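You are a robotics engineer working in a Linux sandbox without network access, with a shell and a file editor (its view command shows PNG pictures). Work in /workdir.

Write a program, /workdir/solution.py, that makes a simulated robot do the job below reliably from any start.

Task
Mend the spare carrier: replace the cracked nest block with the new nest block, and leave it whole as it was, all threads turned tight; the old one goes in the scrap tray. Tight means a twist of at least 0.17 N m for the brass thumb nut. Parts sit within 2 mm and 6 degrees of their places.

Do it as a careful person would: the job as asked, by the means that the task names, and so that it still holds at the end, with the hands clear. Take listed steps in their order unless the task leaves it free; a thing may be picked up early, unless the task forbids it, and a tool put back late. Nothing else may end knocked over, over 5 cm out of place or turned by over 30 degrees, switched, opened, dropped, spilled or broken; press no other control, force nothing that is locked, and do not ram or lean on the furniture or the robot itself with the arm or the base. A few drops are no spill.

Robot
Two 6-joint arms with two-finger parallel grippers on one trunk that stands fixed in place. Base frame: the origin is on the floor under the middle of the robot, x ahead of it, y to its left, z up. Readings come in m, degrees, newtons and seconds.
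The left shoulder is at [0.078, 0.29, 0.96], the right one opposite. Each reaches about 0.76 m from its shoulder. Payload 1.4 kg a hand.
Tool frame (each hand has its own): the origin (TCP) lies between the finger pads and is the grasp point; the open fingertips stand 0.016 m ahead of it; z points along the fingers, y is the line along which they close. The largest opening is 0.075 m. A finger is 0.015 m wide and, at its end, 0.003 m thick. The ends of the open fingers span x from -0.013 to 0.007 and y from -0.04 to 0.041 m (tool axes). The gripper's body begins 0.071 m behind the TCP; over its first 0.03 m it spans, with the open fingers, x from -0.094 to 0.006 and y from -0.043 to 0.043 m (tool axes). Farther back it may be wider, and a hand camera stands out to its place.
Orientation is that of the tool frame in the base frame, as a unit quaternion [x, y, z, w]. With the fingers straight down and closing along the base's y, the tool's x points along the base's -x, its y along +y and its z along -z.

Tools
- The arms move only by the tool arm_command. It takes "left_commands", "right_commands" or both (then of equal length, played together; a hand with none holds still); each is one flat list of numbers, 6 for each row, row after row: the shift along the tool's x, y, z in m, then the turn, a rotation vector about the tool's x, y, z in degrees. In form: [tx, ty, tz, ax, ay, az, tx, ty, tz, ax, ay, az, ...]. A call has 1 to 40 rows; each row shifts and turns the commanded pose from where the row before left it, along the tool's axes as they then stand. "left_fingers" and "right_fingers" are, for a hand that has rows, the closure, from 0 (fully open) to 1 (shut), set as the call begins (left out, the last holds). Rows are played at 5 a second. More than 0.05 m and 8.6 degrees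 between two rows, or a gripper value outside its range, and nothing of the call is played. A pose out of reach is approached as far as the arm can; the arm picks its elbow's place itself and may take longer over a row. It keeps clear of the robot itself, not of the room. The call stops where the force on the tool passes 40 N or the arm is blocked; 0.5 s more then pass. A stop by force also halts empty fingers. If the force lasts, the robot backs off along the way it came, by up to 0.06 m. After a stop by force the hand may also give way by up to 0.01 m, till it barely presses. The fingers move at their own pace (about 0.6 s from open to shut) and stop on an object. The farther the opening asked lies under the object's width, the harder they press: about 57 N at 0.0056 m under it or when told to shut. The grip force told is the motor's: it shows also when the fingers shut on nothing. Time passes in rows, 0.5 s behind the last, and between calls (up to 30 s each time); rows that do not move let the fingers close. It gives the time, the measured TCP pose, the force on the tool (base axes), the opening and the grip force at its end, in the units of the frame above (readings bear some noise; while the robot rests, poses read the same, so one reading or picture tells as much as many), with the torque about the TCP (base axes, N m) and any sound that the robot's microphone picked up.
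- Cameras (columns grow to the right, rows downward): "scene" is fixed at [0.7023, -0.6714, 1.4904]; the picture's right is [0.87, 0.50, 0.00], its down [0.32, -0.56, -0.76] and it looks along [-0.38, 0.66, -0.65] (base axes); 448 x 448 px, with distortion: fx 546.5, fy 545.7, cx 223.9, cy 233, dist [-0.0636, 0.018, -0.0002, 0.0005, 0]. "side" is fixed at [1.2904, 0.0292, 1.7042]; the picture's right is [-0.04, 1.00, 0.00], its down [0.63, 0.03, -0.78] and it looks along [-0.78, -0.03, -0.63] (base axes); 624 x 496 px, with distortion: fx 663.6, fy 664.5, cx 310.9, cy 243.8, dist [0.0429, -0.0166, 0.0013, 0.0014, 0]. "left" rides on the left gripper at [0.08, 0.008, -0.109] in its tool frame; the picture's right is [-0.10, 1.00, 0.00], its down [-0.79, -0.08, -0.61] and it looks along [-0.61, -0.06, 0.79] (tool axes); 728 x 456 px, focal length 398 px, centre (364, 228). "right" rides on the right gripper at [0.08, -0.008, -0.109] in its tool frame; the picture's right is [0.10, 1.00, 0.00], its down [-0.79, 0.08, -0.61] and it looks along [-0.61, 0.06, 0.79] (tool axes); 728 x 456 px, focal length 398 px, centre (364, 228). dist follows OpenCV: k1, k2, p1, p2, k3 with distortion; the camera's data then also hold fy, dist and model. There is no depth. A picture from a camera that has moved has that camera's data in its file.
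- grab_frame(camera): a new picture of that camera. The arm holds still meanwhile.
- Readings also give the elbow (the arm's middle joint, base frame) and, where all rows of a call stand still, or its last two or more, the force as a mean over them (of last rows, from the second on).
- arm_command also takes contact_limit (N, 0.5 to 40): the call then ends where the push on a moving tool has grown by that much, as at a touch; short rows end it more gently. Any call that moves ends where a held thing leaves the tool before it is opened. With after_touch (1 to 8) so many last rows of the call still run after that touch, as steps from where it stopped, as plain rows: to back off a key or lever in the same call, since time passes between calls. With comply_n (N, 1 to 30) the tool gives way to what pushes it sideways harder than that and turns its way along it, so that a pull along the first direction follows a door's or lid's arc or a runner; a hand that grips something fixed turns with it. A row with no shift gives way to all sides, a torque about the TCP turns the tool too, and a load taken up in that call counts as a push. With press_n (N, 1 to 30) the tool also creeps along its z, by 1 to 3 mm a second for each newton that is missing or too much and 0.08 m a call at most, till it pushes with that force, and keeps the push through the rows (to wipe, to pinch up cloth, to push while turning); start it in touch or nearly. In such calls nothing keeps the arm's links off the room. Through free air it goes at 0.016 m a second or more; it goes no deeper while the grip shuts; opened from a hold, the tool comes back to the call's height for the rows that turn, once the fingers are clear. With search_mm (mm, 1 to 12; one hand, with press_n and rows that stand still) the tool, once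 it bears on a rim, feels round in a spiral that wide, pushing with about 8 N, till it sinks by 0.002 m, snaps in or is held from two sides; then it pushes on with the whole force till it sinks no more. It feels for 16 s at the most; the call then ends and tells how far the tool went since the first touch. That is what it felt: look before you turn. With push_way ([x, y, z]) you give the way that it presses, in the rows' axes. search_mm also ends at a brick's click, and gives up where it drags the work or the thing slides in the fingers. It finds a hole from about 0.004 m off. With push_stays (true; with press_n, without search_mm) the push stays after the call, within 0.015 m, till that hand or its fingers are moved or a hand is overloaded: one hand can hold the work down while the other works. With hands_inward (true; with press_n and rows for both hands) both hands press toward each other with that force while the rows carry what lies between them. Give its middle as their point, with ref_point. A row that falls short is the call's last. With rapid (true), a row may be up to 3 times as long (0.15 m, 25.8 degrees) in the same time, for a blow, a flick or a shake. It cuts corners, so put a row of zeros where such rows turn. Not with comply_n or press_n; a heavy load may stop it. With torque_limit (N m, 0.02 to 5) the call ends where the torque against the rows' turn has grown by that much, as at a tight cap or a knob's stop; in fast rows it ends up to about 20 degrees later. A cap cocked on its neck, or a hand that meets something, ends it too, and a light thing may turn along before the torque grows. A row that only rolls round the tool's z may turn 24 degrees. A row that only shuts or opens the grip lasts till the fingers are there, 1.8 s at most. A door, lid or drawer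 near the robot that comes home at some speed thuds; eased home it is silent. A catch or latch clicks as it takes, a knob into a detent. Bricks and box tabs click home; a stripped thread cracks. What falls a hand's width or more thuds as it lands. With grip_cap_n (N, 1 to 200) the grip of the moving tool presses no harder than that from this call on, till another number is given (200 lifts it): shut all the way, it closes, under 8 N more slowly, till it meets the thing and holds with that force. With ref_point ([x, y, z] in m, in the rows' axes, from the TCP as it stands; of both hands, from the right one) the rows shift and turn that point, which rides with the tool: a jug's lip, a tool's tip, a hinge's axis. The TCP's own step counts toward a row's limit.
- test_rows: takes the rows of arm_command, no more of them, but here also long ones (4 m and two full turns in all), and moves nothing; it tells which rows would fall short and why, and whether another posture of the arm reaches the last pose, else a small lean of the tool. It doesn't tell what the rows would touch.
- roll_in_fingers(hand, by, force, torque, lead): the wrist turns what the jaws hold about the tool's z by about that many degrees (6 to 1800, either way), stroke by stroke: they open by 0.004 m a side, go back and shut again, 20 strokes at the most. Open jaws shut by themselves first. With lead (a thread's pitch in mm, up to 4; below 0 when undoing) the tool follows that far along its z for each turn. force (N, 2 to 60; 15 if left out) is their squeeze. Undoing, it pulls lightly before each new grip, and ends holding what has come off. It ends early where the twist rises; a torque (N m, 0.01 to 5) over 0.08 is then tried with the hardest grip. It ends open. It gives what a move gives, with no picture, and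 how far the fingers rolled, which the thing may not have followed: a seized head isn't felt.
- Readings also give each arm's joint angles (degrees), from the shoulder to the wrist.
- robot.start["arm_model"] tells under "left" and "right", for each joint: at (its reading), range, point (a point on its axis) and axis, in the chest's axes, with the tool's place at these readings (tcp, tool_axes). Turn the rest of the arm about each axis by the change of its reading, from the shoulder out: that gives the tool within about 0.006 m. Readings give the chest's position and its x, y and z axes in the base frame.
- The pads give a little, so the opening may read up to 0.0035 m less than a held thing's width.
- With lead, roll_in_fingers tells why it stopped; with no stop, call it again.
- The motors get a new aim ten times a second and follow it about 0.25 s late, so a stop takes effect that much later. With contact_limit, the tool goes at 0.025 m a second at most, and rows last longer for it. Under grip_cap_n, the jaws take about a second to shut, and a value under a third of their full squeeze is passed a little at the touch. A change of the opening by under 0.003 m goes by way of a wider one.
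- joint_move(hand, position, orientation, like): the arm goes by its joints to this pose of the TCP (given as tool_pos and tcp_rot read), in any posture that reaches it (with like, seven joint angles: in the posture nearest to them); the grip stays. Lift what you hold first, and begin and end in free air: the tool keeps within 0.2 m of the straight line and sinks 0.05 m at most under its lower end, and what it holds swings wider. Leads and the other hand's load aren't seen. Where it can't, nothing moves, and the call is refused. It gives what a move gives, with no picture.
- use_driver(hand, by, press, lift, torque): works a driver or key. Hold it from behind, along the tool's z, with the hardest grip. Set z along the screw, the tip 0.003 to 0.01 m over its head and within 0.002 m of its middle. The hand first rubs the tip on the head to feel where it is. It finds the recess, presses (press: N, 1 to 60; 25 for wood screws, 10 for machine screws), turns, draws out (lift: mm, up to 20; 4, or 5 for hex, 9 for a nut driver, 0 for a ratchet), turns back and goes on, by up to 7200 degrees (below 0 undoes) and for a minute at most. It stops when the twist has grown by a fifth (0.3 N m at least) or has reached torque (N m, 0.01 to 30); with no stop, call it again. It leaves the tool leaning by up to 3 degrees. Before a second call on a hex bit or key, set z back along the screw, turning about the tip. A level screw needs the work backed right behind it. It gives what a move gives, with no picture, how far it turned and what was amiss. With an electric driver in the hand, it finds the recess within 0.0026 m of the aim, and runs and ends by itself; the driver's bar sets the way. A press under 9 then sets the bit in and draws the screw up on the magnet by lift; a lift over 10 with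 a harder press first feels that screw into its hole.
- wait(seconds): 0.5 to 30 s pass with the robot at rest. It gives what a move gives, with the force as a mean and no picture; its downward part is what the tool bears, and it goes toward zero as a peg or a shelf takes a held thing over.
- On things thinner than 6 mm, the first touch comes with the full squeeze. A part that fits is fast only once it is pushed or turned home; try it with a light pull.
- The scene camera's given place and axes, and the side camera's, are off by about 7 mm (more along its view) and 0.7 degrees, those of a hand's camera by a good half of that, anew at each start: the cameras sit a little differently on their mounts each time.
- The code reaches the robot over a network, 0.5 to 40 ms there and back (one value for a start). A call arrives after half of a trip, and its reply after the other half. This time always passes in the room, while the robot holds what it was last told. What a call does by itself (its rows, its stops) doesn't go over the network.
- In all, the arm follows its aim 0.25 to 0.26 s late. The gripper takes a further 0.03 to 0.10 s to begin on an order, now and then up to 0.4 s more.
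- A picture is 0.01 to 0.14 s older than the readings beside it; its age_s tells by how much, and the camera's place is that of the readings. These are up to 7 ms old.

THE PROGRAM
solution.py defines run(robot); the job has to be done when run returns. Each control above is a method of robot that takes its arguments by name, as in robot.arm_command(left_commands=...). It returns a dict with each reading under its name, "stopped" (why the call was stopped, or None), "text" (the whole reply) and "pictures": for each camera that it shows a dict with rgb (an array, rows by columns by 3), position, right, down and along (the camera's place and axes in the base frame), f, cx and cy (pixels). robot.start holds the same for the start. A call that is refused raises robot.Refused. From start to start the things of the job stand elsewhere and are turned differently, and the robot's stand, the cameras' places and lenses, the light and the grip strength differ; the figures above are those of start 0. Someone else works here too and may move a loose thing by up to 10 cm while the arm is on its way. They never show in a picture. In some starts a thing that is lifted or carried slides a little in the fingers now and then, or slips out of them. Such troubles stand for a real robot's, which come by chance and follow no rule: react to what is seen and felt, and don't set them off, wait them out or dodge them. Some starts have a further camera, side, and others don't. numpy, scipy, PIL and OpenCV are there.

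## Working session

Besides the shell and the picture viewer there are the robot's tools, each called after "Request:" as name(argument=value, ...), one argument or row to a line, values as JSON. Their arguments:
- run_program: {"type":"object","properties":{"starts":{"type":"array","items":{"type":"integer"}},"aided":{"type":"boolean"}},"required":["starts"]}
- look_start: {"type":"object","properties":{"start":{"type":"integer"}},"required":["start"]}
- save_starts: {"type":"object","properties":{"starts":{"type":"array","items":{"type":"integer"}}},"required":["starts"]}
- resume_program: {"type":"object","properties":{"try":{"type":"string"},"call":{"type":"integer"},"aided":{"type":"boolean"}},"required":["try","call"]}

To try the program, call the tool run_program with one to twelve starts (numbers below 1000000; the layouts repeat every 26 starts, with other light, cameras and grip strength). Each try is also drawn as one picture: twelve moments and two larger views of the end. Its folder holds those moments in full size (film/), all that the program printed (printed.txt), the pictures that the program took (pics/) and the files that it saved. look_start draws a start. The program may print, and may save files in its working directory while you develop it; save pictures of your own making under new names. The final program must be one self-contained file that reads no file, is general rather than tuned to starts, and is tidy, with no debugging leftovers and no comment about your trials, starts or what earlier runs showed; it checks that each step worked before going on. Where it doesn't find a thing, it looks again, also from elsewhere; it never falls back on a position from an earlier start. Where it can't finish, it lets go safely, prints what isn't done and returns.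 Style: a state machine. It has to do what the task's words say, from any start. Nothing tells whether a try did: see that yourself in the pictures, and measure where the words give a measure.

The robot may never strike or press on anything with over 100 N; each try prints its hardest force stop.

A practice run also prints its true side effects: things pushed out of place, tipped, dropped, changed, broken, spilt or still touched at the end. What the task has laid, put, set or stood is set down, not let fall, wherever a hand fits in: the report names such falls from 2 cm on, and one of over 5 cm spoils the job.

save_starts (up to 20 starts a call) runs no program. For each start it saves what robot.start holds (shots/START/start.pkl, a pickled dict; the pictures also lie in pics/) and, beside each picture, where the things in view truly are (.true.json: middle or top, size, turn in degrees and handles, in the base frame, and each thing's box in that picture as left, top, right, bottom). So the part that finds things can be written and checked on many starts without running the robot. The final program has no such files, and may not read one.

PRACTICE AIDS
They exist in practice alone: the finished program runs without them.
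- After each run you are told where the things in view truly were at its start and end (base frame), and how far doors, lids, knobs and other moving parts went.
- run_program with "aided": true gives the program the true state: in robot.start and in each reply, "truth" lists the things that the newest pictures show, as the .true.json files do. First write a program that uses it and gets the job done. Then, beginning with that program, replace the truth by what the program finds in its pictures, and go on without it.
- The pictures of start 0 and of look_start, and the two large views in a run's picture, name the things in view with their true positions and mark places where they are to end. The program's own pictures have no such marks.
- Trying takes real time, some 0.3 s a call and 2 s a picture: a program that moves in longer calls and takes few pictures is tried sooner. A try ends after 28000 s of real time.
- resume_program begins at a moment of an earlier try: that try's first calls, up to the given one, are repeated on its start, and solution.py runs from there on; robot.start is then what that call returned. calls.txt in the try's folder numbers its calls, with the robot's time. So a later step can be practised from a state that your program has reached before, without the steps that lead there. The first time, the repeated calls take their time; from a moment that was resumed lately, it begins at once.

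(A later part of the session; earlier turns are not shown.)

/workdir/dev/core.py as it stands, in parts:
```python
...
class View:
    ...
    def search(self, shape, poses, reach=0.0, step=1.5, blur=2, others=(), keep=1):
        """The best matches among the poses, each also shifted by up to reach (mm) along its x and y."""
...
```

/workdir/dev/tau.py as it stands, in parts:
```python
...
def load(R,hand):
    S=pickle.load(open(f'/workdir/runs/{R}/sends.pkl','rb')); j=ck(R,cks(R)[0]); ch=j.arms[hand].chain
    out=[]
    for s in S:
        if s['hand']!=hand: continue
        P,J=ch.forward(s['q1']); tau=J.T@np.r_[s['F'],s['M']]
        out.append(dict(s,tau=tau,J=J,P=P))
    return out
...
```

```bash
cd /workdir; grep -n "STOP\|!!" runs/027_*/log.txt | cut -c1-420; cat > dev/carr.py <<'EOF'
import sys,re
for run in sys.argv[1:]:
    print(run); st=None; last=None; line=''
    for l in open(run+'/log.txt'):
        if l.startswith('=='):
            m=l.split(); line+=' | %s%s'%(m[1],m[3] if m[1]!='end' else '')
        m=re.search(r'\[(\d+)\] see \w+ C \[\s*([-\d.]+)\s+([-\d.]+)\s*\] ([-\d.]+)',l)
        if m:
            hand=l.split('see ')[1][:1]; c=[float(m.group(i)) for i in (2,3,4)]
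            last=last or {}
            if hand in last:
                d=[a-b for a,b in zip(c,last[hand])]
                if max(abs(d[0]),abs(d[1]),abs(d[2])*1.5)>0.8: line+=' [%s]%+.1f,%+.1f,%+.1f'%(m.group(1),*d)
            last[hand]=c
    print(line)
EOF
python3 dev/carr.py runs/027_start{5,24,25}
```

```text
runs/027_start2/log.txt:426:!! The carrier is mended.
runs/027_start22/log.txt:366:!! The carrier is mended.
runs/027_start24/log.txt:369:!! The carrier is mended.
runs/027_start25/log.txt:355:!! The carrier is mended.
runs/027_start5/log.txt:274:   STOP call 413 None | clock: 547.9 left_opening: 0.0387 left_finger_force: 0.0 left hand out of reach, approached as far as the arm can: row 1 (row 1: the arm can't take that pose from this posture; short by 0.0 m and 4.0 degrees) right_opening: 0.057 right_finger_force: 0.0
runs/027_start5/log.txt:275:!! tighten: the left arm stopped short: out of reach
runs/027_start5/log.txt:402:!! The carrier is mended.
runs/027_start9/log.txt:73:   STOP call 95 None | clock: 158.7 left_opening: 0.0329 left_finger_force: 0.1 right_opening: 0.0391 right_finger_force: 0.0 right hand out of reach, approached as far as the arm can: row 11 (row 11: joint 6 at its end (1 is at the shoulder); short by 0.005 m and 12.0 degrees)
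runs/027_start9/log.txt:74:!! loosen: the right arm stopped short: out of reach
runs/027_start9/log.txt:365:   STOP call 484 None | clock: 687.6 left_opening: 0.0391 left_finger_force: 0.0 right_opening: 0.0389 right_finger_force: 0.1 right hand out of reach, approached as far as the arm can: row 1 (row 1: the arm can't take that pose from this posture; short by 0.0 m and 3.0 degrees)
runs/027_start9/log.txt:366:!! tighten: the right arm stopped short: out of reach
runs/027_start9/log.txt:395:!! The carrier is mended.
runs/027_start5
 | survey1 | loosen1 [10]-2.5,-3.6,-2.8 [12]-1.2,-0.8,-0.6 [14]-1.5,-0.9,-0.5 | swing_out1 | loosen-1 [135]+0.7,+1.7,+0.0 | swing_out-1 [210]+0.9,+1.0,+0.6 [225]-1.1,+0.4,-0.2 | pick-1 | scrap-1 | pick-1 | seat-1 | swing_in1 [321]-0.9,-0.7,-0.1 | tighten1 [341]-0.9,-0.7,-0.1 | tighten1 | swing_in-1 [462]-0.8,-0.3,-0.2 | tighten-1 | inspect-1 | end
runs/027_start24
 | survey1 | loosen1 [10]-1.7,-0.7,+0.6 [12]+0.1,-0.8,-0.2 [14]-0.9,-0.2,-0.2 | swing_out1 [79]+0.2,-0.8,+0.0 | loosen-1 | swing_out-1 [193]-1.6,+4.7,+1.4 [206]-0.8,+0.2,+0.1 | pick-1 | scrap-1 | pick-1 | seat-1 | swing_in1 [298]-1.3,-0.4,+0.2 | tighten1 [306]+0.1,+0.9,+0.0 | swing_in-1 [391]-0.8,+0.3,+0.0 [400]-0.9,-0.3,-0.2 [404]-1.6,-0.1,+0.0 | tighten-1 | inspect-1 | end
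runs/027_start25
 | survey1 | loosen1 [10]-0.8,-2.7,+0.8 | swing_out1 [78]-0.9,+0.1,+0.3 | loosen-1 | swing_out-1 [162]+0.0,+2.3,-0.1 [177]-1.0,-0.6,-0.1 | pick-1 | scrap-1 | pick-1 | seat-1 | swing_in1 [260]-0.8,+0.1,+0.2 | tighten1 | swing_in-1 [355]-0.8,+0.0,+0.2 [367]-0.3,+0.9,+0.1 | tighten-1 [375]-1.0,-0.4,+0.0 | inspect-1 | end
```

View /workdir/runs/027_start5/film.png

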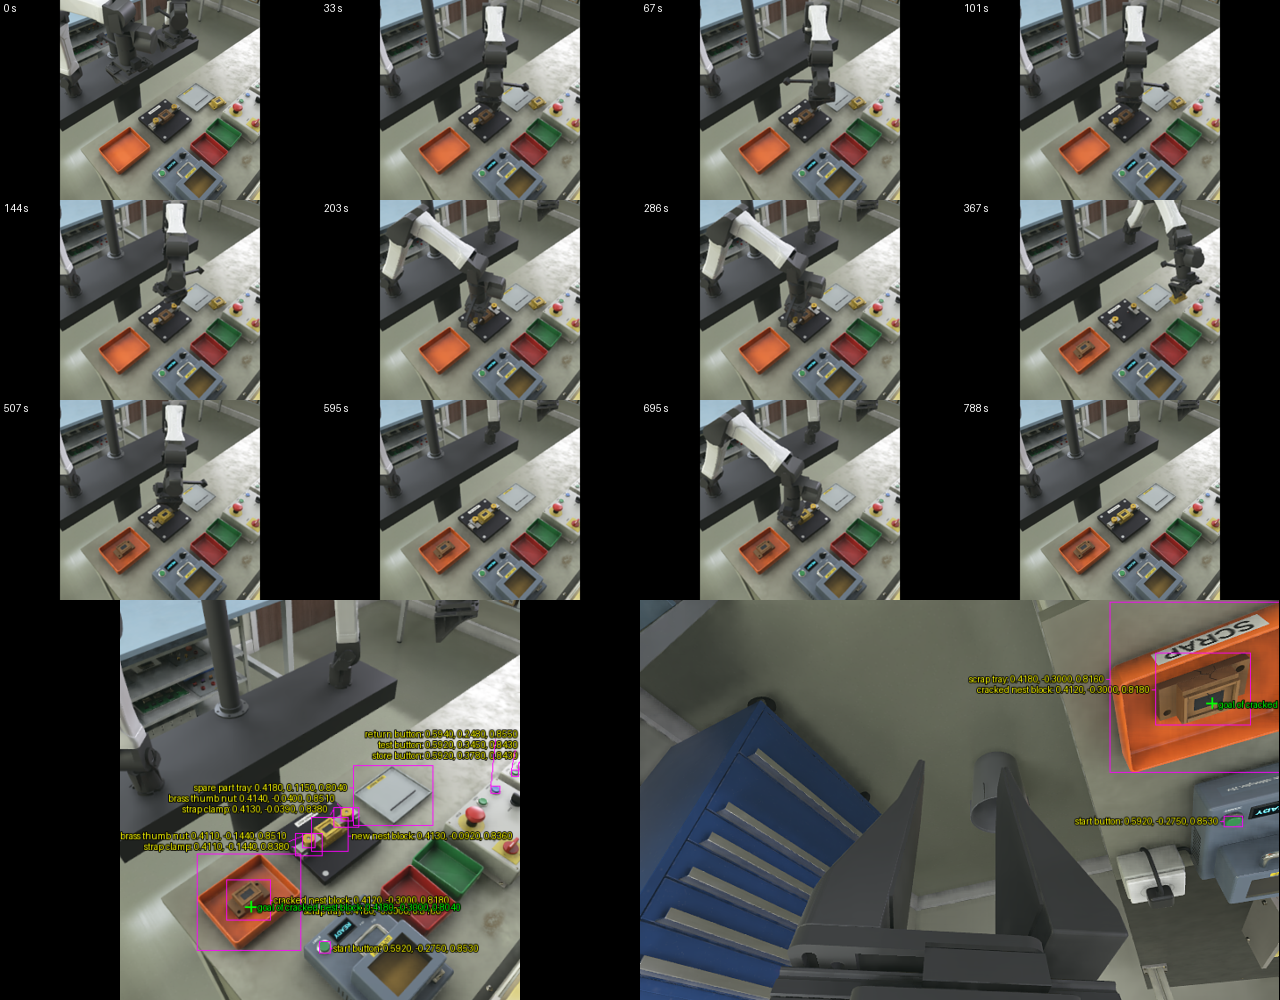

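```bash
cd /workdir; cat > dev/carr.py <<'EOF'
import sys,re
for run in sys.argv[1:]:
    print(run); last=None; line=''
    for l in open(run+'/log.txt'):
        if l.startswith('=='):
            m=l.split(); line+=' | %s%s'%(m[1],m[3] if m[1]!='end' else '')
        m=re.search(r'\[(\d+)\] see \w+ C .*TRUE \[([-\d.]+), ([-\d.]+), [-\d.]+\] ([-\d.]+)',l)
        if m:
            c=[float(m.group(2))*1e3,float(m.group(3))*1e3,float(m.group(4))]
            if last:
                d=[a-b for a,b in zip(c,last)]
                if max(abs(d[0]),abs(d[1]),abs(d[2])*1.5)>0.35: line+=' [%s]%+.1f,%+.1f,%+.1f'%(m.group(1),*d)
            last=c
    print(line)
EOF
python3 dev/carr.py runs/027_start{5,24,25,2,22,9}; sed -n 1,60p runs/027_start24/log.txt | cut -c1-200
```

```text
runs/027_start5
 | survey1 | loosen1 | swing_out1 [123]-1.0,+1.0,+1.0 | loosen-1 [157]+0.0,+0.0,-1.0 [169]+0.0,-1.0,+0.0 [175]+0.0,+1.0,+0.0 [181]+0.0,-1.0,+0.0 | swing_out-1 [225]-2.0,+0.0,+0.0 | pick-1 | scrap-1 | pick-1 | seat-1 | swing_in1 | tighten1 | tighten1 | swing_in-1 [460]-1.0,-1.0,-1.0 [462]-1.0,+0.0,-1.0 | tighten-1 [519]+0.0,-1.0,+0.0 [529]-1.0,+0.0,+0.0 | inspect-1 | end
runs/027_start24
 | survey1 | loosen1 | swing_out1 [95]-1.0,+0.0,+0.0 | loosen-1 | swing_out-1 [208]-1.0,+0.0,+0.0 | pick-1 | scrap-1 | pick-1 | seat-1 | swing_in1 [298]-1.0,+1.0,+1.0 | tighten1 | swing_in-1 [404]-1.0,-2.0,-1.0 | tighten-1 [435]+0.0,+1.0,+0.0 [451]-1.0,+0.0,+0.0 | inspect-1 | end
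runs/027_start25
 | survey1 | loosen1 | swing_out1 [78]-1.0,+1.0,+1.0 | loosen-1 | swing_out-1 [177]-1.0,-1.0,+0.0 [182]+0.0,+1.0,+0.0 | pick-1 | scrap-1 | pick-1 | seat-1 | swing_in1 [260]-1.0,+1.0,+1.0 | tighten1 | swing_in-1 [365]-1.0,+0.0,+0.0 [367]+0.0,-1.0,-1.0 | tighten-1 [418]-1.0,+0.0,+0.0 | inspect-1 | end
runs/027_start2
 | survey1 | loosen1 | swing_out1 | loosen-1 [217]-1.0,+0.0,+0.0 | swing_out-1 [242]-1.0,-1.0,-1.0 | pick-1 | scrap-1 | pick-1 | seat-1 | swing_in1 [355]-3.0,+2.0,+2.0 | tighten1 [432]+0.0,+0.0,-1.0 | swing_in-1 | tighten-1 [520]+0.0,-1.0,+0.0 [529]+0.0,+1.0,+0.0 [555]+0.0,-1.0,+0.0 | inspect-1 | end
runs/027_start22
 | survey1 | loosen1 | swing_out1 [101]-1.0,+0.0,+0.0 | loosen-1 [164]+0.0,+0.0,+1.0 [180]+0.0,+0.0,-1.0 | swing_out-1 | pick-1 | scrap-1 | pick-1 | seat-1 | swing_in1 [303]+0.0,+0.0,+1.0 [305]-2.0,+1.0,+1.0 | tighten1 [325]+0.0,+1.0,+0.0 [350]+0.0,+0.0,-1.0 | swing_in-1 [422]+0.0,-1.0,+0.0 | tighten-1 | inspect-1 | end
runs/027_start9
 | survey1 | loosen1 | swing_out1 [80]-1.0,+1.0,+1.0 | loosen-1 | loosen-1 [145]+0.0,-1.0,+0.0 | swing_out-1 [180]+0.0,+0.0,-1.0 [186]-1.0,+0.0,+0.0 | pick-1 | scrap-1 | pick-1 | seat-1 | swing_in1 [284]-1.0,+0.0,+0.0 | tighten1 [316]+0.0,+1.0,+0.0 | swing_in-1 [382]-1.0,-1.0,+0.0 | tighten-1 | tighten-1 | inspect-1 | end
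== survey end 1 brown call 0 clock 0 real 1
== loosen end 1 brown call 5 clock 8 real 11
   plan_turns ('left', 10, -130.0, 75.0)
   [7] see left C [460.1  59.8] 0.1 tip [-10.  -14.   90.7] op 74.9 TRUE [0.468, 0.06, 0.828] -90.0 tilt 0
   plan_turns ('left', 10, -130.0, 80.0)
   [10] see left C [458.4  59.1] 0.7 tip [ 5.9 55.7 53.5] op 39.0 TRUE [0.468, 0.06, 0.828] -90.0 tilt 0
   [12] see left C [458.5  58.3] 0.5 tip [-0.6 54.  53.5] op 39.0 TRUE [0.468, 0.06, 0.828] -90.0 tilt 0
   [14] see left C [457.6  58.1] 0.3 tip [ 1.9 50.3 54.8] op 39.0 TRUE [0.468, 0.06, 0.828] -90.0 tilt 0
   [14] nut 1 seen 0.17 count 0.00 TRUE 0.00
   [17] settle miss [-0.3 -0.4 -0.1 -0.   0.  -0.2] F [-5.1  3.1 -2.2]
   [19] settle miss [ 1.9 -0.  -0.8  0.3 -0.5 -0.1] F [-0.3  0.1  0.6]
   [20] jaws 0 -> 22.6 tip [-0.9 50.6 31.5] F [ 2.2 -2.2  1.4]
   [23] see left C [457.4  58.4] 0.3 tip [-0.2 52.4 31.8] op 38.6 TRUE [0.468, 0.06, 0.828] -90.0 tilt 0
   [23] nut 1 seen 0.67 count 0.59 TRUE 0.59
   [28] settle miss [ 1.1 -0.7  1.5 -0.1  0.1 -0.2] F [ 3.7 -1.3  1.8]
   [29] jaws 0 -> 22.6 tip [ 0.7 52.  28.4] F [ 2.1 -0.1  1.7]
   [32] see left C [457.4  58.8] 0.3 tip [-1.  51.5 28.6] op 38.6 TRUE [0.468, 0.06, 0.828] -90.0 tilt 0
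   [32] nut 1 seen 1.27 count 1.18 TRUE 1.17
   [34] settle miss [-1.1  0.4  0.4 -0.1  0.3 -0.3] F [ 1.8 -1.4  2.7]
   [35] jaws 0 -> 22.6 tip [ 1.1 51.  29.8] F [-2.1  1.7  1.4]
   [38] see left C [457.6  59. ] 0.3 tip [-0.6 51.  34.2] op 38.6 TRUE [0.468, 0.06, 0.828] -90.0 tilt 0
   [38] nut 1 seen 1.83 count 1.76 TRUE 1.75
   [42] settle miss [-1.6  0.8 -0.2  0.1  0.4  0.1] F [ 2.7 -1.1  2. ]
   [43] jaws 0 -> 22.6 tip [ 1.5 51.3 29.8] F [ 2.3 -0.6  2.1]
   [46] see left C [457.5  59. ] 0.3 tip [-1.2 50.8 29.7] op 38.6 TRUE [0.468, 0.06, 0.828] -90.0 tilt 0
   [46] nut 1 seen 2.45 count 2.35 TRUE 2.34
   [47] settle miss [ 0.8 -1.  -0.3 -0.3 -0.3 -0.9] F [-7.6  4.6 -0.8]
   [48] jaws 0 -> 22.6 tip [ 0.6 52.2 30.8] F [-8.  4.  0.]
   [51] see left C [457.5  58.9] 0.3 tip [-0.5 51.  31.3] op 38.6 TRUE [0.468, 0.06, 0.828] -90.0 tilt 0
   [51] nut 1 seen 3.02 count 2.95 TRUE 2.92
   [52] settle miss [-0.3  0.2  0.9 -0.1  0.1 -1.1] F [-3.5  2.7  0. ]
   [53] jaws 0 -> 22.6 tip [ 0.4 51.1 31.1] F [-3.   2.1  0.8]
   [56] see left C [457.4  59. ] 0.3 tip [-1.5 51.6 31.9] op 38.6 TRUE [0.468, 0.06, 0.828] -90.0 tilt 0
   [56] nut 1 seen 3.61 count 3.54 TRUE 2.51
   [61] settle miss [ 0.5  0.6 -3.4  0.3  0.1 -0. ] F [-1.4  0.9 -0.7]
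   [62] jaws 0 -> 22.6 tip [ 0.4 50.4 35.1] F [-3.5  2.1  0.4]
   [65] see left C [457.4  58.8] 0.2 tip [-0.1 51.9 34.9] op 39.4 TRUE [0.468, 0.06, 0.828] -90.0 tilt 0
   [65] nut 1 seen 4.16 count 4.13 TRUE 4.09
   [66] settle miss [ 0.1 -0.8  0.4 -0.2  0.  -1.3] F [-8.9  4.2 -1.1]
   [67] jaws 0 -> 22.6 tip [ 0.2 52.4 32.1] F [-8.1  4.6  0.3]
   [70] see left C [457.6  58.8] 0.2 tip [-0.3 50.7 32.6] op 38.6 TRUE [0.468, 0.06, 0.828] -90.0 tilt 0
   [70] nut 1 seen 4.78 count 4.72 TRUE 4.67
   [71] settle miss [-0.9  0.  -0.7 -0.2  0.2 -1.2] F [-4.4  2.9 -0.9]
   [72] jaws 0 -> 22.6 tip [ 0.3 51.9 33.8] F [-6.3  3.2 -0.4]
   [75] see left C [457.5  59.1] 0.3 tip [-0.6 51.1 34.3] op 38.6 TRUE [0.468, 0.06, 0.828] -90.0 tilt 0
   [75] nut 1 seen 5.33 count 5.30 TRUE 5.25
== swing_out end 1 brown call 76 clock 124 real 214
   [79] see left C [457.7  58.3] 0.3 tip [ 1.1 72.9 53.3] op 32.8 TRUE [0.468, 0.06, 0.828] -90.0 tilt 0
   [79] strap 1 [ 0.6 10. ] TRUE 0 z 10 tilt 0
   [80] settle miss [-0.1  1.3 -0.2  0.2  0.1  0. ] F [-0.1 -0.8  2.4]
   [81] see left C [457.5  58.2] 0.3 tip [ 0.2 78.1 36.3] op 32.8 TRUE [0.468, 0.06, 0.828] -90.0 tilt 0
   [83] settle miss [-0.4  0.5 -0.7 -0.1 -0.2 -0. ] F [-6.3 -0.4  0. ]
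   [84] see left C [457.7  58.2] 0.3 tip [-0.1 72.5 27.5] op 32.8 TRUE [0.468, 0.06, 0.828] -90.0 tilt 0
   [87] settle miss [-0.4  0.1 -0.5  0.  -0.1  0.1] F [1.1 0.2 1.8]
   [88] jaws 0 -> 19.1 tip [ 0.1 69.1 23. ] F [ 1.6 -0.6  3.1]
   [89] see left C [457.6  58.2] 0.3 tip [ 0.3 69.5 23.2] op 19.1 TRUE [0.468, 0.06, 0.828] -90.0 tilt 0
   [89] took heel 38 17.5 13.2
   [91] see left C [457.5  58.2] 0.3 tip [-0.6 70.1 28.6] op 19.1 TRUE [0.468, 0.06, 0.828] -90.0 tilt 0
   [91] heldstrap 1 seen 15.2 expected 15.3 top 15.3 TRUE 0 z 15 tilt 0
   [93] see left C [457.   57.9] 0.3 tip [-5.4 69.9 28.6] op 19.1 TRUE [0.468, 0.06, 0.828] -90.0 tilt 0
```

```bash
cd /workdir; sed -n 262,282p runs/027_start5/log.txt | cut -c1-180; sed -n 60,80p runs/027_start9/log.txt | cut -c1-180;  sed -n 355,370p runs/027_start9/log.txt | cut -c1-180; python3 - <<'EOF'
import pickle,numpy as np
np.set_printoptions(linewidth=200,suppress=True,precision=1)
for run,ns in (('027_start5',range(409,415)),('027_start9',list(range(89,97))+list(range(480,486)))):
    for s in pickle.load(open(f'runs/{run}/sends.pkl','rb')):
        if s['n'] in ns: print(run,s['n'],s['who'][-3:],s['rows'],np.degrees(s['q0']),np.degrees(s['q1']),np.degrees(s['l1']))
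st=pickle.load(open('shots/9/start.pkl','rb')); print(st['arm_model']['right']['range'],st['arm_model']['left']['range'])
EOF
```

```text
   [399] see left C [416.3 -86.6] -1.0 tip [-1.5 51.  30.8] op 38.7 TRUE [0.415, -0.09, 0.828] -90.0 tilt 0
   [399] nut 1 seen 1.67 count 1.41 TRUE 0.97
   [400] settle miss [ 0.1 -0.7 -0.2 -0.2 -0.2  0.5] F [-7.5  6.2 -2.2]
   [401] jaws 0 -> 22.7 tip [ 0.6 52.7 31.9] F [-2.8  2.  -0.3]
   [404] see left C [416.2 -86.7] -1.0 tip [-0.8 50.1 34.6] op 38.7 TRUE [0.415, -0.09, 0.828] -90.0 tilt 0
   [404] nut 1 seen 1.22 count 1.01 TRUE -0.46
   [405] settle miss [ 0.1 -0.2  1.1 -0.3  0.   1.1] F [-8.4  6.3 -0.9]
   [406] jaws 0 -> 22.7 tip [ 0.2 52.2 29.6] F [-5.5  4.9 -0.2]
   [409] see left C [416.2 -86.7] -1.0 tip [ 1.8 50.6 33.1] op 38.7 TRUE [0.415, -0.09, 0.828] -90.0 tilt 0
   [409] nut 1 seen 0.72 count 0.61 TRUE 0.12
   [410] settle miss [ 0.4 -0.7  0.2 -0.2 -0.1  1.1] F [-5.5  3.7 -0.6]
   [411] jaws 0 -> 23.0 tip [-0.3 52.6 30.1] F [-8.5  6.9  0.2]
   STOP call 413 None | clock: 547.9 left_opening: 0.0387 left_finger_force: 0.0 left hand out of reach, approached as far as the arm can: row 1 (row 1: the arm can't take that pos
!! tighten: the left arm stopped short: out of reach
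== tighten end 1 yellow call 416 clock 554 real 918
   plan_turns ('left', 15, -125.0, 40.0)
   [419] see left C [416.9 -86. ] -1.0 tip [-4.2 45.3 50.7] op 38.7 TRUE [0.415, -0.09, 0.828] -90.0 tilt 0
   [421] see left C [416.8 -86. ] -0.9 tip [-0.7 52.6 50.3] op 38.7 TRUE [0.415, -0.09, 0.828] -90.0 tilt 0
   [423] see left C [416.5 -86. ] -0.9 tip [ 0.7 51.7 55.2] op 38.7 TRUE [0.415, -0.09, 0.828] -90.0 tilt 0
   [423] nut 1 seen -0.35 count 0.30 TRUE -0.07
   [424] settle miss [-0.3  0.4  0.6  0.  -0.3 -0.1] F [ 3.2 -3.5  3. ]
   [78] see left C [432.7   8.8] -0.0 tip [-5.8 69.3 26.8] op 19.1 TRUE [0.418, 0.01, 0.828] -90.0 tilt 0
   [80] see left C [432.1   8.8] 0.3 tip [-18.1  52.4  27.1] op 19.1 TRUE [0.417, 0.011, 0.828] -89.0 tilt 0
   [80] settle miss [ 1.1 -0.3 -0.8 -0.1 -0.8  1.6] F [-3.7  5.1 -1.5]
   [82] settle miss [ 1.7 -0.4  1.7 -0.6  0.2 -0.1] F [2.5 0.3 1.8]
   [82] laid heel at 2.3 [-18.5  52.8  13.9] [2.5 0.3 1.8]
   [85] see left C [432.3   9. ] 0.2 tip [-17.4  51.8  54. ] op 32.9 TRUE [0.417, 0.011, 0.828] -89.0 tilt 0
   [85] strap 1 [89.9  0.6] TRUE 89 z 0 tilt 0
== loosen end -1 brown call 85 clock 134 real 243
   plan_turns ('right', 10, -55.0, 120.0)
   [89] see right C [414.6  10.3] 1.2 tip [24.9 11.1 89.9] op 75.1 TRUE [0.417, 0.011, 0.828] -89.0 tilt 0
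   plan_turns ('right', 10, -55.0, 125.0)
   [92] see right C [414.1  10.6] -1.0 tip [  3.1 -54.8  54.7] op 39.1 TRUE [0.417, 0.011, 0.828] -89.0 tilt 0
   [94] see right C [414.8  10.5] -1.0 tip [ -2.5 -52.5  53.6] op 39.1 TRUE [0.417, 0.011, 0.828] -89.0 tilt 0
   STOP call 95 None | clock: 158.7 left_opening: 0.0329 left_finger_force: 0.1 right_opening: 0.0391 right_finger_force: 0.0 right hand out of reach, approached as far as the arm 
!! loosen: the right arm stopped short: out of reach
== loosen end -1 brown call 97 clock 163 real 279
   plan_turns ('right', 10, -50.0, 125.0)
   [100] see right C [414.9   9.5] -1.1 tip [ -5.9 -47.5  53.1] op 39.1 TRUE [0.417, 0.011, 0.828] -89.0 tilt 0
   [102] see right C [415.   10.3] -1.0 tip [  1.  -53.8  54.6] op 39.1 TRUE [0.417, 0.011, 0.828] -89.0 tilt 0
   [104] see right C [415.5  10.2] -1.1 tip [  1.2 -51.1  54.5] op 39.1 TRUE [0.417, 0.011, 0.828] -89.0 tilt 0
   [104] nut -1 seen 0.07 count 0.00 TRUE 0.00
   [473] roll 26 hold True Mz 0.080 F [-2.  -0.5  0.4]
   [474] roll 15 hold True Mz 0.120 F [-4.9 -3.   0.6]
   [475] roll 4 hold True Mz 0.190 F [-3.5 -2.7 -0.1]
   [476] roll -8 hold True Mz 0.290 F [-2.6 -1.3 -1.9]
   [478] settle miss [-0.6 -0.9 -1.3 -0.1  0.2  1. ] F [ 1.3  1.2 -0.6]
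   [479] jaws 0 -> 22.7 tip [ -0.5 -51.1  31.5] F [2.1 0.4 1.4]
   [480] roll 71 hold True Mz 0.350 F [1.6 2.2 3.6]
   [481] roll 60 hold True Mz 0.200 F [2.4 1.8 3.4]
   [482] roll 49 hold True Mz 0.290 F [3.  2.2 3.2]
   [483] roll 38 hold True Mz 0.400 F [4.9 3.1 3.6]
   STOP call 484 None | clock: 687.6 left_opening: 0.0391 left_finger_force: 0.0 right_opening: 0.0389 right_finger_force: 0.1 right hand out of reach, approached as far as the arm
!! tighten: the right arm stopped short: out of reach
== tighten end -1 yellow call 487 clock 693 real 1109
   plan_turns ('right', 10, -50.0, 125.0)
   [490] see right C [412.6   7.8] -1.4 tip [ -2.6 -45.8  48.9] op 38.9 TRUE [0.414, 0.01, 0.828] -90.0 tilt 0
   [492] see right C [412.3   8.1] -1.3 tip [  1.7 -54.6  54.3] op 38.9 TRUE [0.414, 0.01, 0.828] -90.0 tilt 0
027_start5 410 ['roll', 'move', 'follow'] 9 [ 44.   56.   46.   75.9  78.6 -71.8] [41.5 55.3 48.2 74.5 98.2 79.2] [-0.5  0.1 -0.6  0.5  0.6  1.8]
027_start5 411 ['take_nut', 'g', 'jaws'] 1 [41.5 55.3 48.2 74.5 98.2 79.2] [41.5 55.4 48.  74.8 98.2 80.4] [-0.5 -0.1 -0.4  0.2  0.7  0.6]
027_start5 412 ['roll', 'move', 'follow'] 9 [41.5 55.4 48.  74.8 98.2 80.4] [ 43.5  54.5  49.6  67.8  82.7 -30.4] [ 0.6 -0.9 -0.9  1.3 -1.1 -3.1]
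027_start5 413 ['run_nut', 'g', 'jaws'] 1 [ 43.5  54.5  49.6  67.8  82.7 -30.4] [ 43.5  54.6  49.5  67.9  82.8 -30.8] [ 0.1 -0.   0.  -0.  -0.   0. ]
027_start5 414 ['back_off', 'move', 'follow'] 4 [ 43.5  54.6  49.5  67.9  82.8 -30.8] [ 43.7  56.9  35.9  78.9  82.8 -30.6] [-0.  -0.4  5.3 -3.6  0.  -0.2]
027_start9 90 ['reach_nut', 'g', 'jaws'] 1 [40.3 41.6 59.8 56.7 90.3  0.2] [40.3 41.7 59.5 56.6 90.3  0.3] [-0.2 -0.1  1.1 -1.2  0.4  0.4]
027_start9 91 ['reach_nut', 'travel', 'follow'] 10 [40.3 41.7 59.5 56.6 90.3  0.3] [ 37.4  39.6  70.1  68.9  80.  -89. ] [-0.5  1.1  0.8  0.5 -0.5 -0.5]
027_start9 93 ['reach_nut', 'travel', 'follow'] 10 [ 37.4  39.4  70.4  68.8  79.9 -89. ] [36.3 38.5 72.2 58.2 89.6 -0.6] [-0.6 -1.3  0.8 -0.9  0.5  0.8]
027_start9 95 ['reach_nut', 'travel', 'follow'] 25 [36.3 38.4 72.4 58.  89.6 -0.6] [  35.7   38.5   71.4   62.8   94.1 -116.9] [-0.2 -0.   0.  -0.  -0.   0. ]
027_start9 96 ['park', 'travel', 'follow'] 14 [  35.7   38.5   71.4   62.8   94.1 -116.9] [-40.8  -4.7  98.3  72.7  87.7 -13.7] [-1.2 -1.9  3.2 -0.2 -1.4  0.5]
027_start9 480 ['roll', 'move', 'follow'] 4 [ 37.6  39.1  76.2  56.2  82.4 -45.4] [ 37.4  39.1  76.4  55.1  84.  -36.2] [-0.5  0.4  0.8 -1.1  0.8  2.5]
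027_start9 481 ['roll', 'move', 'follow'] 4 [ 37.4  39.1  76.4  55.1  84.  -36.2] [ 37.1  39.1  76.3  54.7  86.  -24.2] [-0.4  0.5  0.9 -1.5  0.6  1.4]
027_start9 482 ['roll', 'move', 'follow'] 4 [ 37.1  39.1  76.3  54.7  86.  -24.2] [ 36.9  39.1  76.3  53.7  87.8 -13.5] [-0.5  0.3  1.  -1.1  0.6  1.6]
027_start9 483 ['roll', 'move', 'follow'] 4 [ 36.9  39.1  76.3  53.7  87.8 -13.5] [36.7 39.2 76.1 53.3 89.6 -3.7] [-0.6 -0.1  1.2 -0.9  0.7  2.5]
027_start9 484 ['snug', 'g', 'jaws'] 1 [36.7 39.2 76.1 53.3 89.6 -3.7] [36.7 39.2 76.2 53.2 89.5 -3.7] [-0.1 -0.  -0.   0.   0.   0. ]
027_start9 485 ['back_off', 'move', 'follow'] 4 [36.7 39.2 76.2 53.2 89.5 -3.7] [36.6 37.2 73.9 57.  89.5 -3.8] [ 0.  -0.7 -2.9  2.2 -0.   0.1]
[[-148.0, 173.0], [-88.0, 118.0], [0.0, 0.0], [2.0, 175.0], [-88.0, 88.0], [2.0, 178.0], [-118.0, 118.0]] [[-148.0, 173.0], [-88.0, 118.0], [0.0, 0.0], [2.0, 175.0], [-88.0, 88.0], [2.0, 178.0], [-118.0, 118.0]]
```

```bash
cd /workdir; python3 - <<'EOF'
import pickle,numpy as np
np.set_printoptions(linewidth=200,suppress=True,precision=1)
for run,a,b in (('027_start24',14,45),('027_start24',335,392)):
    for s in pickle.load(open(f'runs/{run}/sends.pkl','rb')):
        if a<=s['n']<=b: print(s['n'],'%-28s'%'/'.join(s['who'][-3:]),'%2d'%s['rows'],'dq',np.degrees(s['q1']-s['q0']),'lead',np.degrees(s['l1']),'op %.0f'%s['op'],'Mz %.2f'%s['M'][2])
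EOF
```

```text
15 reach_nut/g/settle            1 dq [ 0.   0.4  2.  -1.2 -0.  -0.2] lead [ 0.2  0.1  0.6 -1.1 -0.4 -0.1] op 39 Mz 0.05
16 reach_nut/g/settle            1 dq [-0.2 -0.1  0.  -0.1 -0.  -0. ] lead [-0.4  0.3 -1.7  1.  -0.3 -0.2] op 39 Mz 0.02
17 reach_nut/g/settle            1 dq [ 0.1  0.1 -0.6  0.2  0.   0. ] lead [ 0.5  0.2 -1.   0.2 -0.3 -0.2] op 39 Mz 0.02
18 reach_nut/move/follow         5 dq [ 0.1  0.5  2.6 -3.5 -0.1 -0.1] lead [ 0.4  1.4  0.7 -0.6 -0.5 -0.7] op 39 Mz 0.09
19 ready_at_nut/g/settle         1 dq [-0.2  0.   0.1  0.7 -0.4 -0. ] lead [-0.5  0.5  0.1  0.6 -0.5 -0.3] op 39 Mz 0.05
20 take_nut/g/jaws               1 dq [-0.  -0.  -0.  -0.3 -0.3 -0.1] lead [-0.4  0.5  0.1  0.9 -0.2 -0.2] op 23 Mz 0.03
21 roll/move/follow             15 dq [ -2.6   0.4  -0.7   0.6  20.9 206.9] lead [-0.3  0.9 -0.5  0.3 -1.2  1.5] op 23 Mz -0.06
22 run_nut/g/jaws                1 dq [-0.  -0.1 -0.   0.2 -0.5  0.9] lead [-0.3  1.1 -0.5  0.  -0.7  0.6] op 39 Mz -0.02
24 roll/move/follow             12 dq [   2.8   -0.3    0.2   -0.8  -19.3 -206.6] lead [ 0.4  1.4 -0.9  0.8 -0.1 -1.6] op 39 Mz 0.11
25 ready_at_nut/g/settle         1 dq [ 0.   0.   0.2 -0.1 -0.3 -1.3] lead [ 0.3  0.5  1.  -1.  -0.5 -0.2] op 39 Mz 0.05
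26 ready_at_nut/g/settle         1 dq [ 0.   0.  -0.   0.1 -0.   0.5] lead [ 0.3  0.4  0.4  0.7 -0.2  0.6] op 39 Mz -0.08
27 ready_at_nut/g/settle         1 dq [ 0.   0.1 -0.1  0.6  0.2  0. ] lead [0.3 0.4 0.4 0.3 0.6 0.4] op 39 Mz -0.06
28 ready_at_nut/g/settle         1 dq [ 0.  -0.1  0.9 -1.1  0.   0. ] lead [ 0.3  0.5  0.3 -0.6  0.4  0.3] op 39 Mz -0.02
29 take_nut/g/jaws               1 dq [ 0.   0.1 -0.1 -0.3  0.  -0.1] lead [ 0.3  0.3  0.4 -0.3  0.4  0.4] op 23 Mz 0.03
30 roll/move/follow             15 dq [ -2.7   0.3  -0.7   0.9  19.5 207.1] lead [-0.4  0.6 -1.1  0.8 -0.7  1.1] op 23 Mz -0.12
31 run_nut/g/jaws                1 dq [-0.   0.1 -0.3  0.5 -0.3  0.7] lead [-0.4  0.5 -0.9  0.4 -0.5  0.4] op 39 Mz -0.07
33 roll/move/follow             12 dq [   2.7   -0.    -0.9    0.3  -19.2 -206.4] lead [ 0.3  0.8 -0.4  0.2 -0.  -1.7] op 39 Mz 0.09
34 ready_at_nut/g/settle         1 dq [ 0.1 -0.1  0.8 -0.8  0.  -0.9] lead [ 0.2  0.5  0.4 -0.2 -0.8 -0.8] op 39 Mz 0.08
35 take_nut/g/jaws               1 dq [ 0.   0.   0.  -0.  -0.2 -0.3] lead [ 0.2  0.5  0.4 -0.2 -0.6 -0.5] op 23 Mz 0.03
36 roll/move/follow             15 dq [ -2.7  -0.3   0.4  -0.1  19.2 206.6] lead [-0.4  0.6 -1.6  1.4 -0.4  1.5] op 23 Mz -0.06
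37 run_nut/g/jaws                1 dq [-0.1 -0.  -0.9  1.2 -0.2  0.8] lead [-0.3  0.7 -0.7  0.2 -0.2  0.8] op 39 Mz -0.05
39 roll/move/follow             12 dq [   2.7    0.5   -0.4   -0.4  -19.  -206.4] lead [ 0.4  1.2 -0.6  0.5 -0.1 -1.7] op 39 Mz 0.03
40 ready_at_nut/g/settle         1 dq [ 0.  -0.1  1.  -0.  -0.2 -1. ] lead [ 0.3  0.6 -0.1  0.3 -0.7 -0.5] op 39 Mz 0.05
41 ready_at_nut/g/settle         1 dq [ 0.  -0.  -1.1  0.1  0.  -0. ] lead [ 0.3  0.5 -0.5  0.2 -0.4 -0.3] op 39 Mz 0.04
42 ready_at_nut/g/settle         1 dq [ 0.   0.   0.5 -0.5 -0.  -0. ] lead [ 0.2  0.5  0.3 -0.1 -0.4 -0.3] op 39 Mz 0.07
43 take_nut/g/jaws               1 dq [ 0.  -0.   0.2 -0.2  0.   0. ] lead [ 0.2  0.5  0.1  0.1 -0.4 -0.3] op 23 Mz 0.05
44 roll/move/follow             15 dq [ -2.6   0.1  -0.3   0.4  19.1 206.8] lead [-0.5  0.6 -0.9  1.1 -0.3  1.6] op 23 Mz -0.08
45 run_nut/g/jaws                1 dq [ 0.   0.  -0.1  0.4  0.   0.8] lead [-0.4  0.5 -0.8  0.7 -0.3  0.7] op 39 Mz -0.07
336 ready_at_nut/move/follow      3 dq [ 0.   0.2 -1.4  1.  -0.1 -0.1] lead [ 0.3  0.5 -1.1  0.8  0.3  0. ] op 39 Mz -0.04
337 roll/move/follow             12 dq [ -2.9  -0.3   0.2  -0.3  19.1 207.2] lead [-0.2  1.2 -0.8  0.8 -0.2  1.2] op 39 Mz -0.04
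338 ready_at_nut/g/settle         1 dq [ 0.1 -0.1  1.   0.1  0.7  0.9] lead [0.6 0.5 0.2 0.2 0.7 0.6] op 39 Mz -0.05
339 ready_at_nut/g/settle         1 dq [ 0.   0.1 -0.1 -0.5 -0.5 -0. ] lead [ 0.3  0.4  0.2 -1.  -0.5  0.3] op 39 Mz -0.02
340 take_nut/g/jaws               1 dq [ 0.  -0.1  0.1 -0.6 -0.  -0.1] lead [ 0.3  0.5  0.1 -0.4 -0.4  0.3] op 23 Mz -0.02
341 roll/move/follow             15 dq [   2.8    0.6   -0.9    0.4  -18.7 -206.9] lead [ 0.5  0.9 -0.8  0.9 -0.1 -1.5] op 23 Mz 0.08
342 run_nut/g/jaws                1 dq [ 0.  -0.1  0.1  0.4 -0.  -0.8] lead [ 0.4  1.  -0.9  0.5 -0.  -0.8] op 39 Mz 0.08
344 roll/move/follow             12 dq [ -2.8  -0.1  -0.6   0.5  18.5 206.1] lead [-0.3  1.3 -0.8  0.7 -0.1  1.9] op 39 Mz -0.05
345 ready_at_nut/g/settle         1 dq [ 0.   0.1 -0.  -0.2  0.5  1.2] lead [-0.2  0.4  0.9 -0.7  0.7  0.7] op 39 Mz -0.05
346 ready_at_nut/g/settle         1 dq [ 0.  -0.   0.4  0.4 -0.  -0.1] lead [-0.2  0.4  0.8  0.4  0.4  0.4] op 39 Mz -0.07
347 take_nut/g/jaws               1 dq [ 0.  -0.   0.  -0.5  0.2  0.2] lead [-0.2  0.4  0.7  0.9  0.2  0.3] op 23 Mz -0.09
348 roll/move/follow             15 dq [   2.7    0.1   -0.1   -0.4  -19.5 -206.8] lead [ 0.5  0.7 -1.   0.8  0.2 -1.5] op 23 Mz 0.07
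349 run_nut/g/jaws                1 dq [ 0.  -0.  -0.1  0.3 -0.  -0.9] lead [ 0.5  0.7 -0.9  0.5  0.2 -0.6] op 39 Mz 0.03
351 roll/move/follow             12 dq [ -2.9   0.3  -0.6   0.7  18.8 206.6] lead [-0.3  1.  -0.8  0.5 -0.1  1.7] op 39 Mz -0.07
352 take_nut/g/jaws               1 dq [ 0.   0.2 -0.2  0.1  0.1  1.2] lead [-0.3  0.9 -0.6  0.4 -0.2  0.4] op 23 Mz -0.03
353 roll/move/follow             15 dq [   2.7   -0.3    0.5   -1.   -18.7 -207. ] lead [ 0.6  0.5 -1.1  1.  -0.1 -1.5] op 23 Mz 0.09
354 run_nut/g/jaws                1 dq [ 0.2 -0.1  0.1  0.3  0.  -0.8] lead [ 0.4  0.5 -1.2  0.7 -0.1 -0.6] op 39 Mz 0.08
356 roll/move/follow             12 dq [ -2.8   0.5  -1.1   1.   18.6 206.7] lead [-0.4  1.1 -0.7  0.5 -0.2  1.6] op 39 Mz -0.13
357 take_nut/g/jaws               1 dq [ 0.   0.   0.  -0.   0.1  1.1] lead [-0.4  1.1 -0.7  0.5 -0.3  0.5] op 23 Mz -0.03
358 roll/move/follow             15 dq [   2.5   -0.3    0.6   -1.1  -18.8 -207. ] lead [ 0.6  0.8 -1.2  1.1 -0.2 -1.5] op 23 Mz 0.06
359 run_nut/g/jaws                1 dq [ 0.   0.  -0.3  0.6  0.  -0.9] lead [ 0.6  0.7 -0.9  0.5 -0.2 -0.6] op 39 Mz 0.07
361 roll/move/follow             12 dq [ -2.6   0.4  -0.6   0.9  18.6 207.4] lead [-0.4  1.2 -0.9  0.4 -0.3  0.9] op 39 Mz -0.05
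362 take_nut/g/jaws               1 dq [-0.   0.3 -0.6  0.3 -0.   0.6] lead [-0.4  0.9 -0.3  0.1 -0.3  0.4] op 23 Mz -0.02
363 roll/move/follow             14 dq [   2.6   -0.8    1.3   -4.1  -19.  -192.5] lead [ 0.7  0.3 -1.4  1.2 -1.1 -1.7] op 23 Mz 0.15
364 run_nut/g/jaws                1 dq [ 0.2 -0.1 -0.5  0.7 -0.5 -1.1] lead [ 0.5  0.4 -0.9  0.5 -0.6 -0.7] op 39 Mz 0.08
366 roll/move/follow              8 dq [ -2.7   0.2   0.3  -6.8  17.  132.1] lead [-0.5  1.3  0.4  0.7  0.7  1.6] op 39 Mz -0.12
367 roll/move/follow              4 dq [  0.3   0.4  -0.6  -0.8  -1.8 -10. ] lead [ 0.4  0.9 -0.2 -1.1 -0.4 -0.7] op 39 Mz 0.09
368 roll/move/follow              4 dq [  0.2   0.    0.7  -1.7  -1.7 -11. ] lead [ 0.4 -0.3  0.4 -0.3 -0.4 -0.7] op 39 Mz 0.08
369 roll/move/follow              4 dq [  0.3  -0.2  -0.3  -0.3  -1.7 -10.9] lead [ 0.5 -1.5 -0.8 -0.6 -0.4 -0.6] op 39 Mz 0.05
370 roll/move/follow              4 dq [  0.2   0.   -0.2  -0.2  -2.  -10.8] lead [ 0.5 -1.7 -0.5 -0.6 -0.4 -0.6] op 39 Mz 0.10
371 roll/move/follow              4 dq [  0.4  -0.1   0.    0.6  -1.7 -10.8] lead [ 0.4 -1.6  0.5  0.1 -0.5 -0.7] op 39 Mz 0.09
372 roll/move/follow              4 dq [  0.3  -0.1   0.1   0.7  -1.8 -10.9] lead [ 0.4 -1.6  0.7  0.1 -0.6 -0.7] op 39 Mz 0.09
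373 roll/move/follow              4 dq [  0.2   0.    0.1   0.5  -1.8 -10.7] lead [ 0.4 -1.4  0.6  0.4 -0.6 -0.8] op 39 Mz 0.07
374 roll/move/follow              4 dq [  0.3  -0.1   0.    1.2  -1.5 -11.1] lead [ 0.3 -1.2 -0.5  0.6 -0.6 -0.8] op 39 Mz 0.07
375 roll/move/follow              6 dq [-2.2  0.1 -1.1  0.7 14.2 86.1] lead [-0.4 -0.7  0.9  0.3  0.5  1.5] op 39 Mz -0.08
376 ready_at_nut/g/settle         1 dq [ 0.   0.1 -0.1  0.1 -0.4  0.7] lead [-0.2 -0.7  1.6 -1.2 -0.6  0.8] op 39 Mz -0.04
377 ready_at_nut/g/settle         1 dq [-0.  -0.1  0.7 -0.3 -0.   0.1] lead [-0.2 -0.6  1.  -1.  -0.3  0.2] op 39 Mz -0.04
378 take_nut/g/jaws               1 dq [-0.1  0.   0.1 -0.1  0.1 -0.1] lead [-0.2 -0.6  0.9 -0.9 -0.5  0.3] op 23 Mz 0.04
379 roll/move/follow              4 dq [  0.2  -0.1   0.2  -1.3  -1.5 -10.6] lead [ 0.6 -0.8  1.1 -1.  -0.5 -0.9] op 23 Mz 0.19
380 roll/move/follow              4 dq [  0.2  -0.    0.1  -0.9  -1.6 -10.3] lead [ 0.7 -0.4  1.  -1.  -0.6 -1.5] op 23 Mz 0.27
381 roll/move/follow              4 dq [  0.3  -0.1   0.2  -0.7  -1.6 -10. ] lead [ 0.6 -0.   0.9 -0.9 -0.9 -2.4] op 23 Mz 0.37
382 roll/move/follow              4 dq [  0.2   0.2  -0.3  -0.3  -1.8 -10.5] lead [ 0.7  0.3  1.  -0.9 -0.9 -2.7] op 23 Mz 0.42
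383 snug/g/jaws                   1 dq [ 0.3 -0.2  0.6 -0.5 -0.5 -2.3] lead [ 0.4  0.4  0.4 -0.4 -0.5 -0.4] op 39 Mz 0.08
385 leave_nut/move/follow         4 dq [-0.4 -1.  -5.4  6.6 -0.2 -0.1] lead [-0.4 -1.6 -0.7  0.3 -0.4 -0.5] op 39 Mz 0.08
386 park/travel/follow           13 dq [-67.9 -44.2  29.7  13.3  -2.4 -12.6] lead [-0.1 -0.6  0.4  0.3 -0.6 -0.4] op 39 Mz 0.08
387 swing/g/jaws                  1 dq [-0.3  0.3 -0.3  0.4 -0.3 -0.2] lead [-0.4 -0.2  0.5  0.  -0.3 -0.7] op 33 Mz -0.06
388 swing/travel/follow          16 dq [ 88.4  35.9  -8.2 -44.9  28.2  48.6] lead [-0.   1.2 -1.4 -0.8  0.8  0.1] op 33 Mz 0.11
390 take_heel/move/follow         5 dq [ 0.6  1.2  4.5 -5.1  1.1  2. ] lead [ 0.6  1.1  0.9 -1.1  0.8  0.3] op 33 Mz 0.06
392 take_heel/move/follow         3 dq [-0.1  1.7 -0.1 -1.6 -0.5 -1. ] lead [-0.6  1.1 -1.2 -0.5 -0.6 -0.6] op 33 Mz -0.07
```

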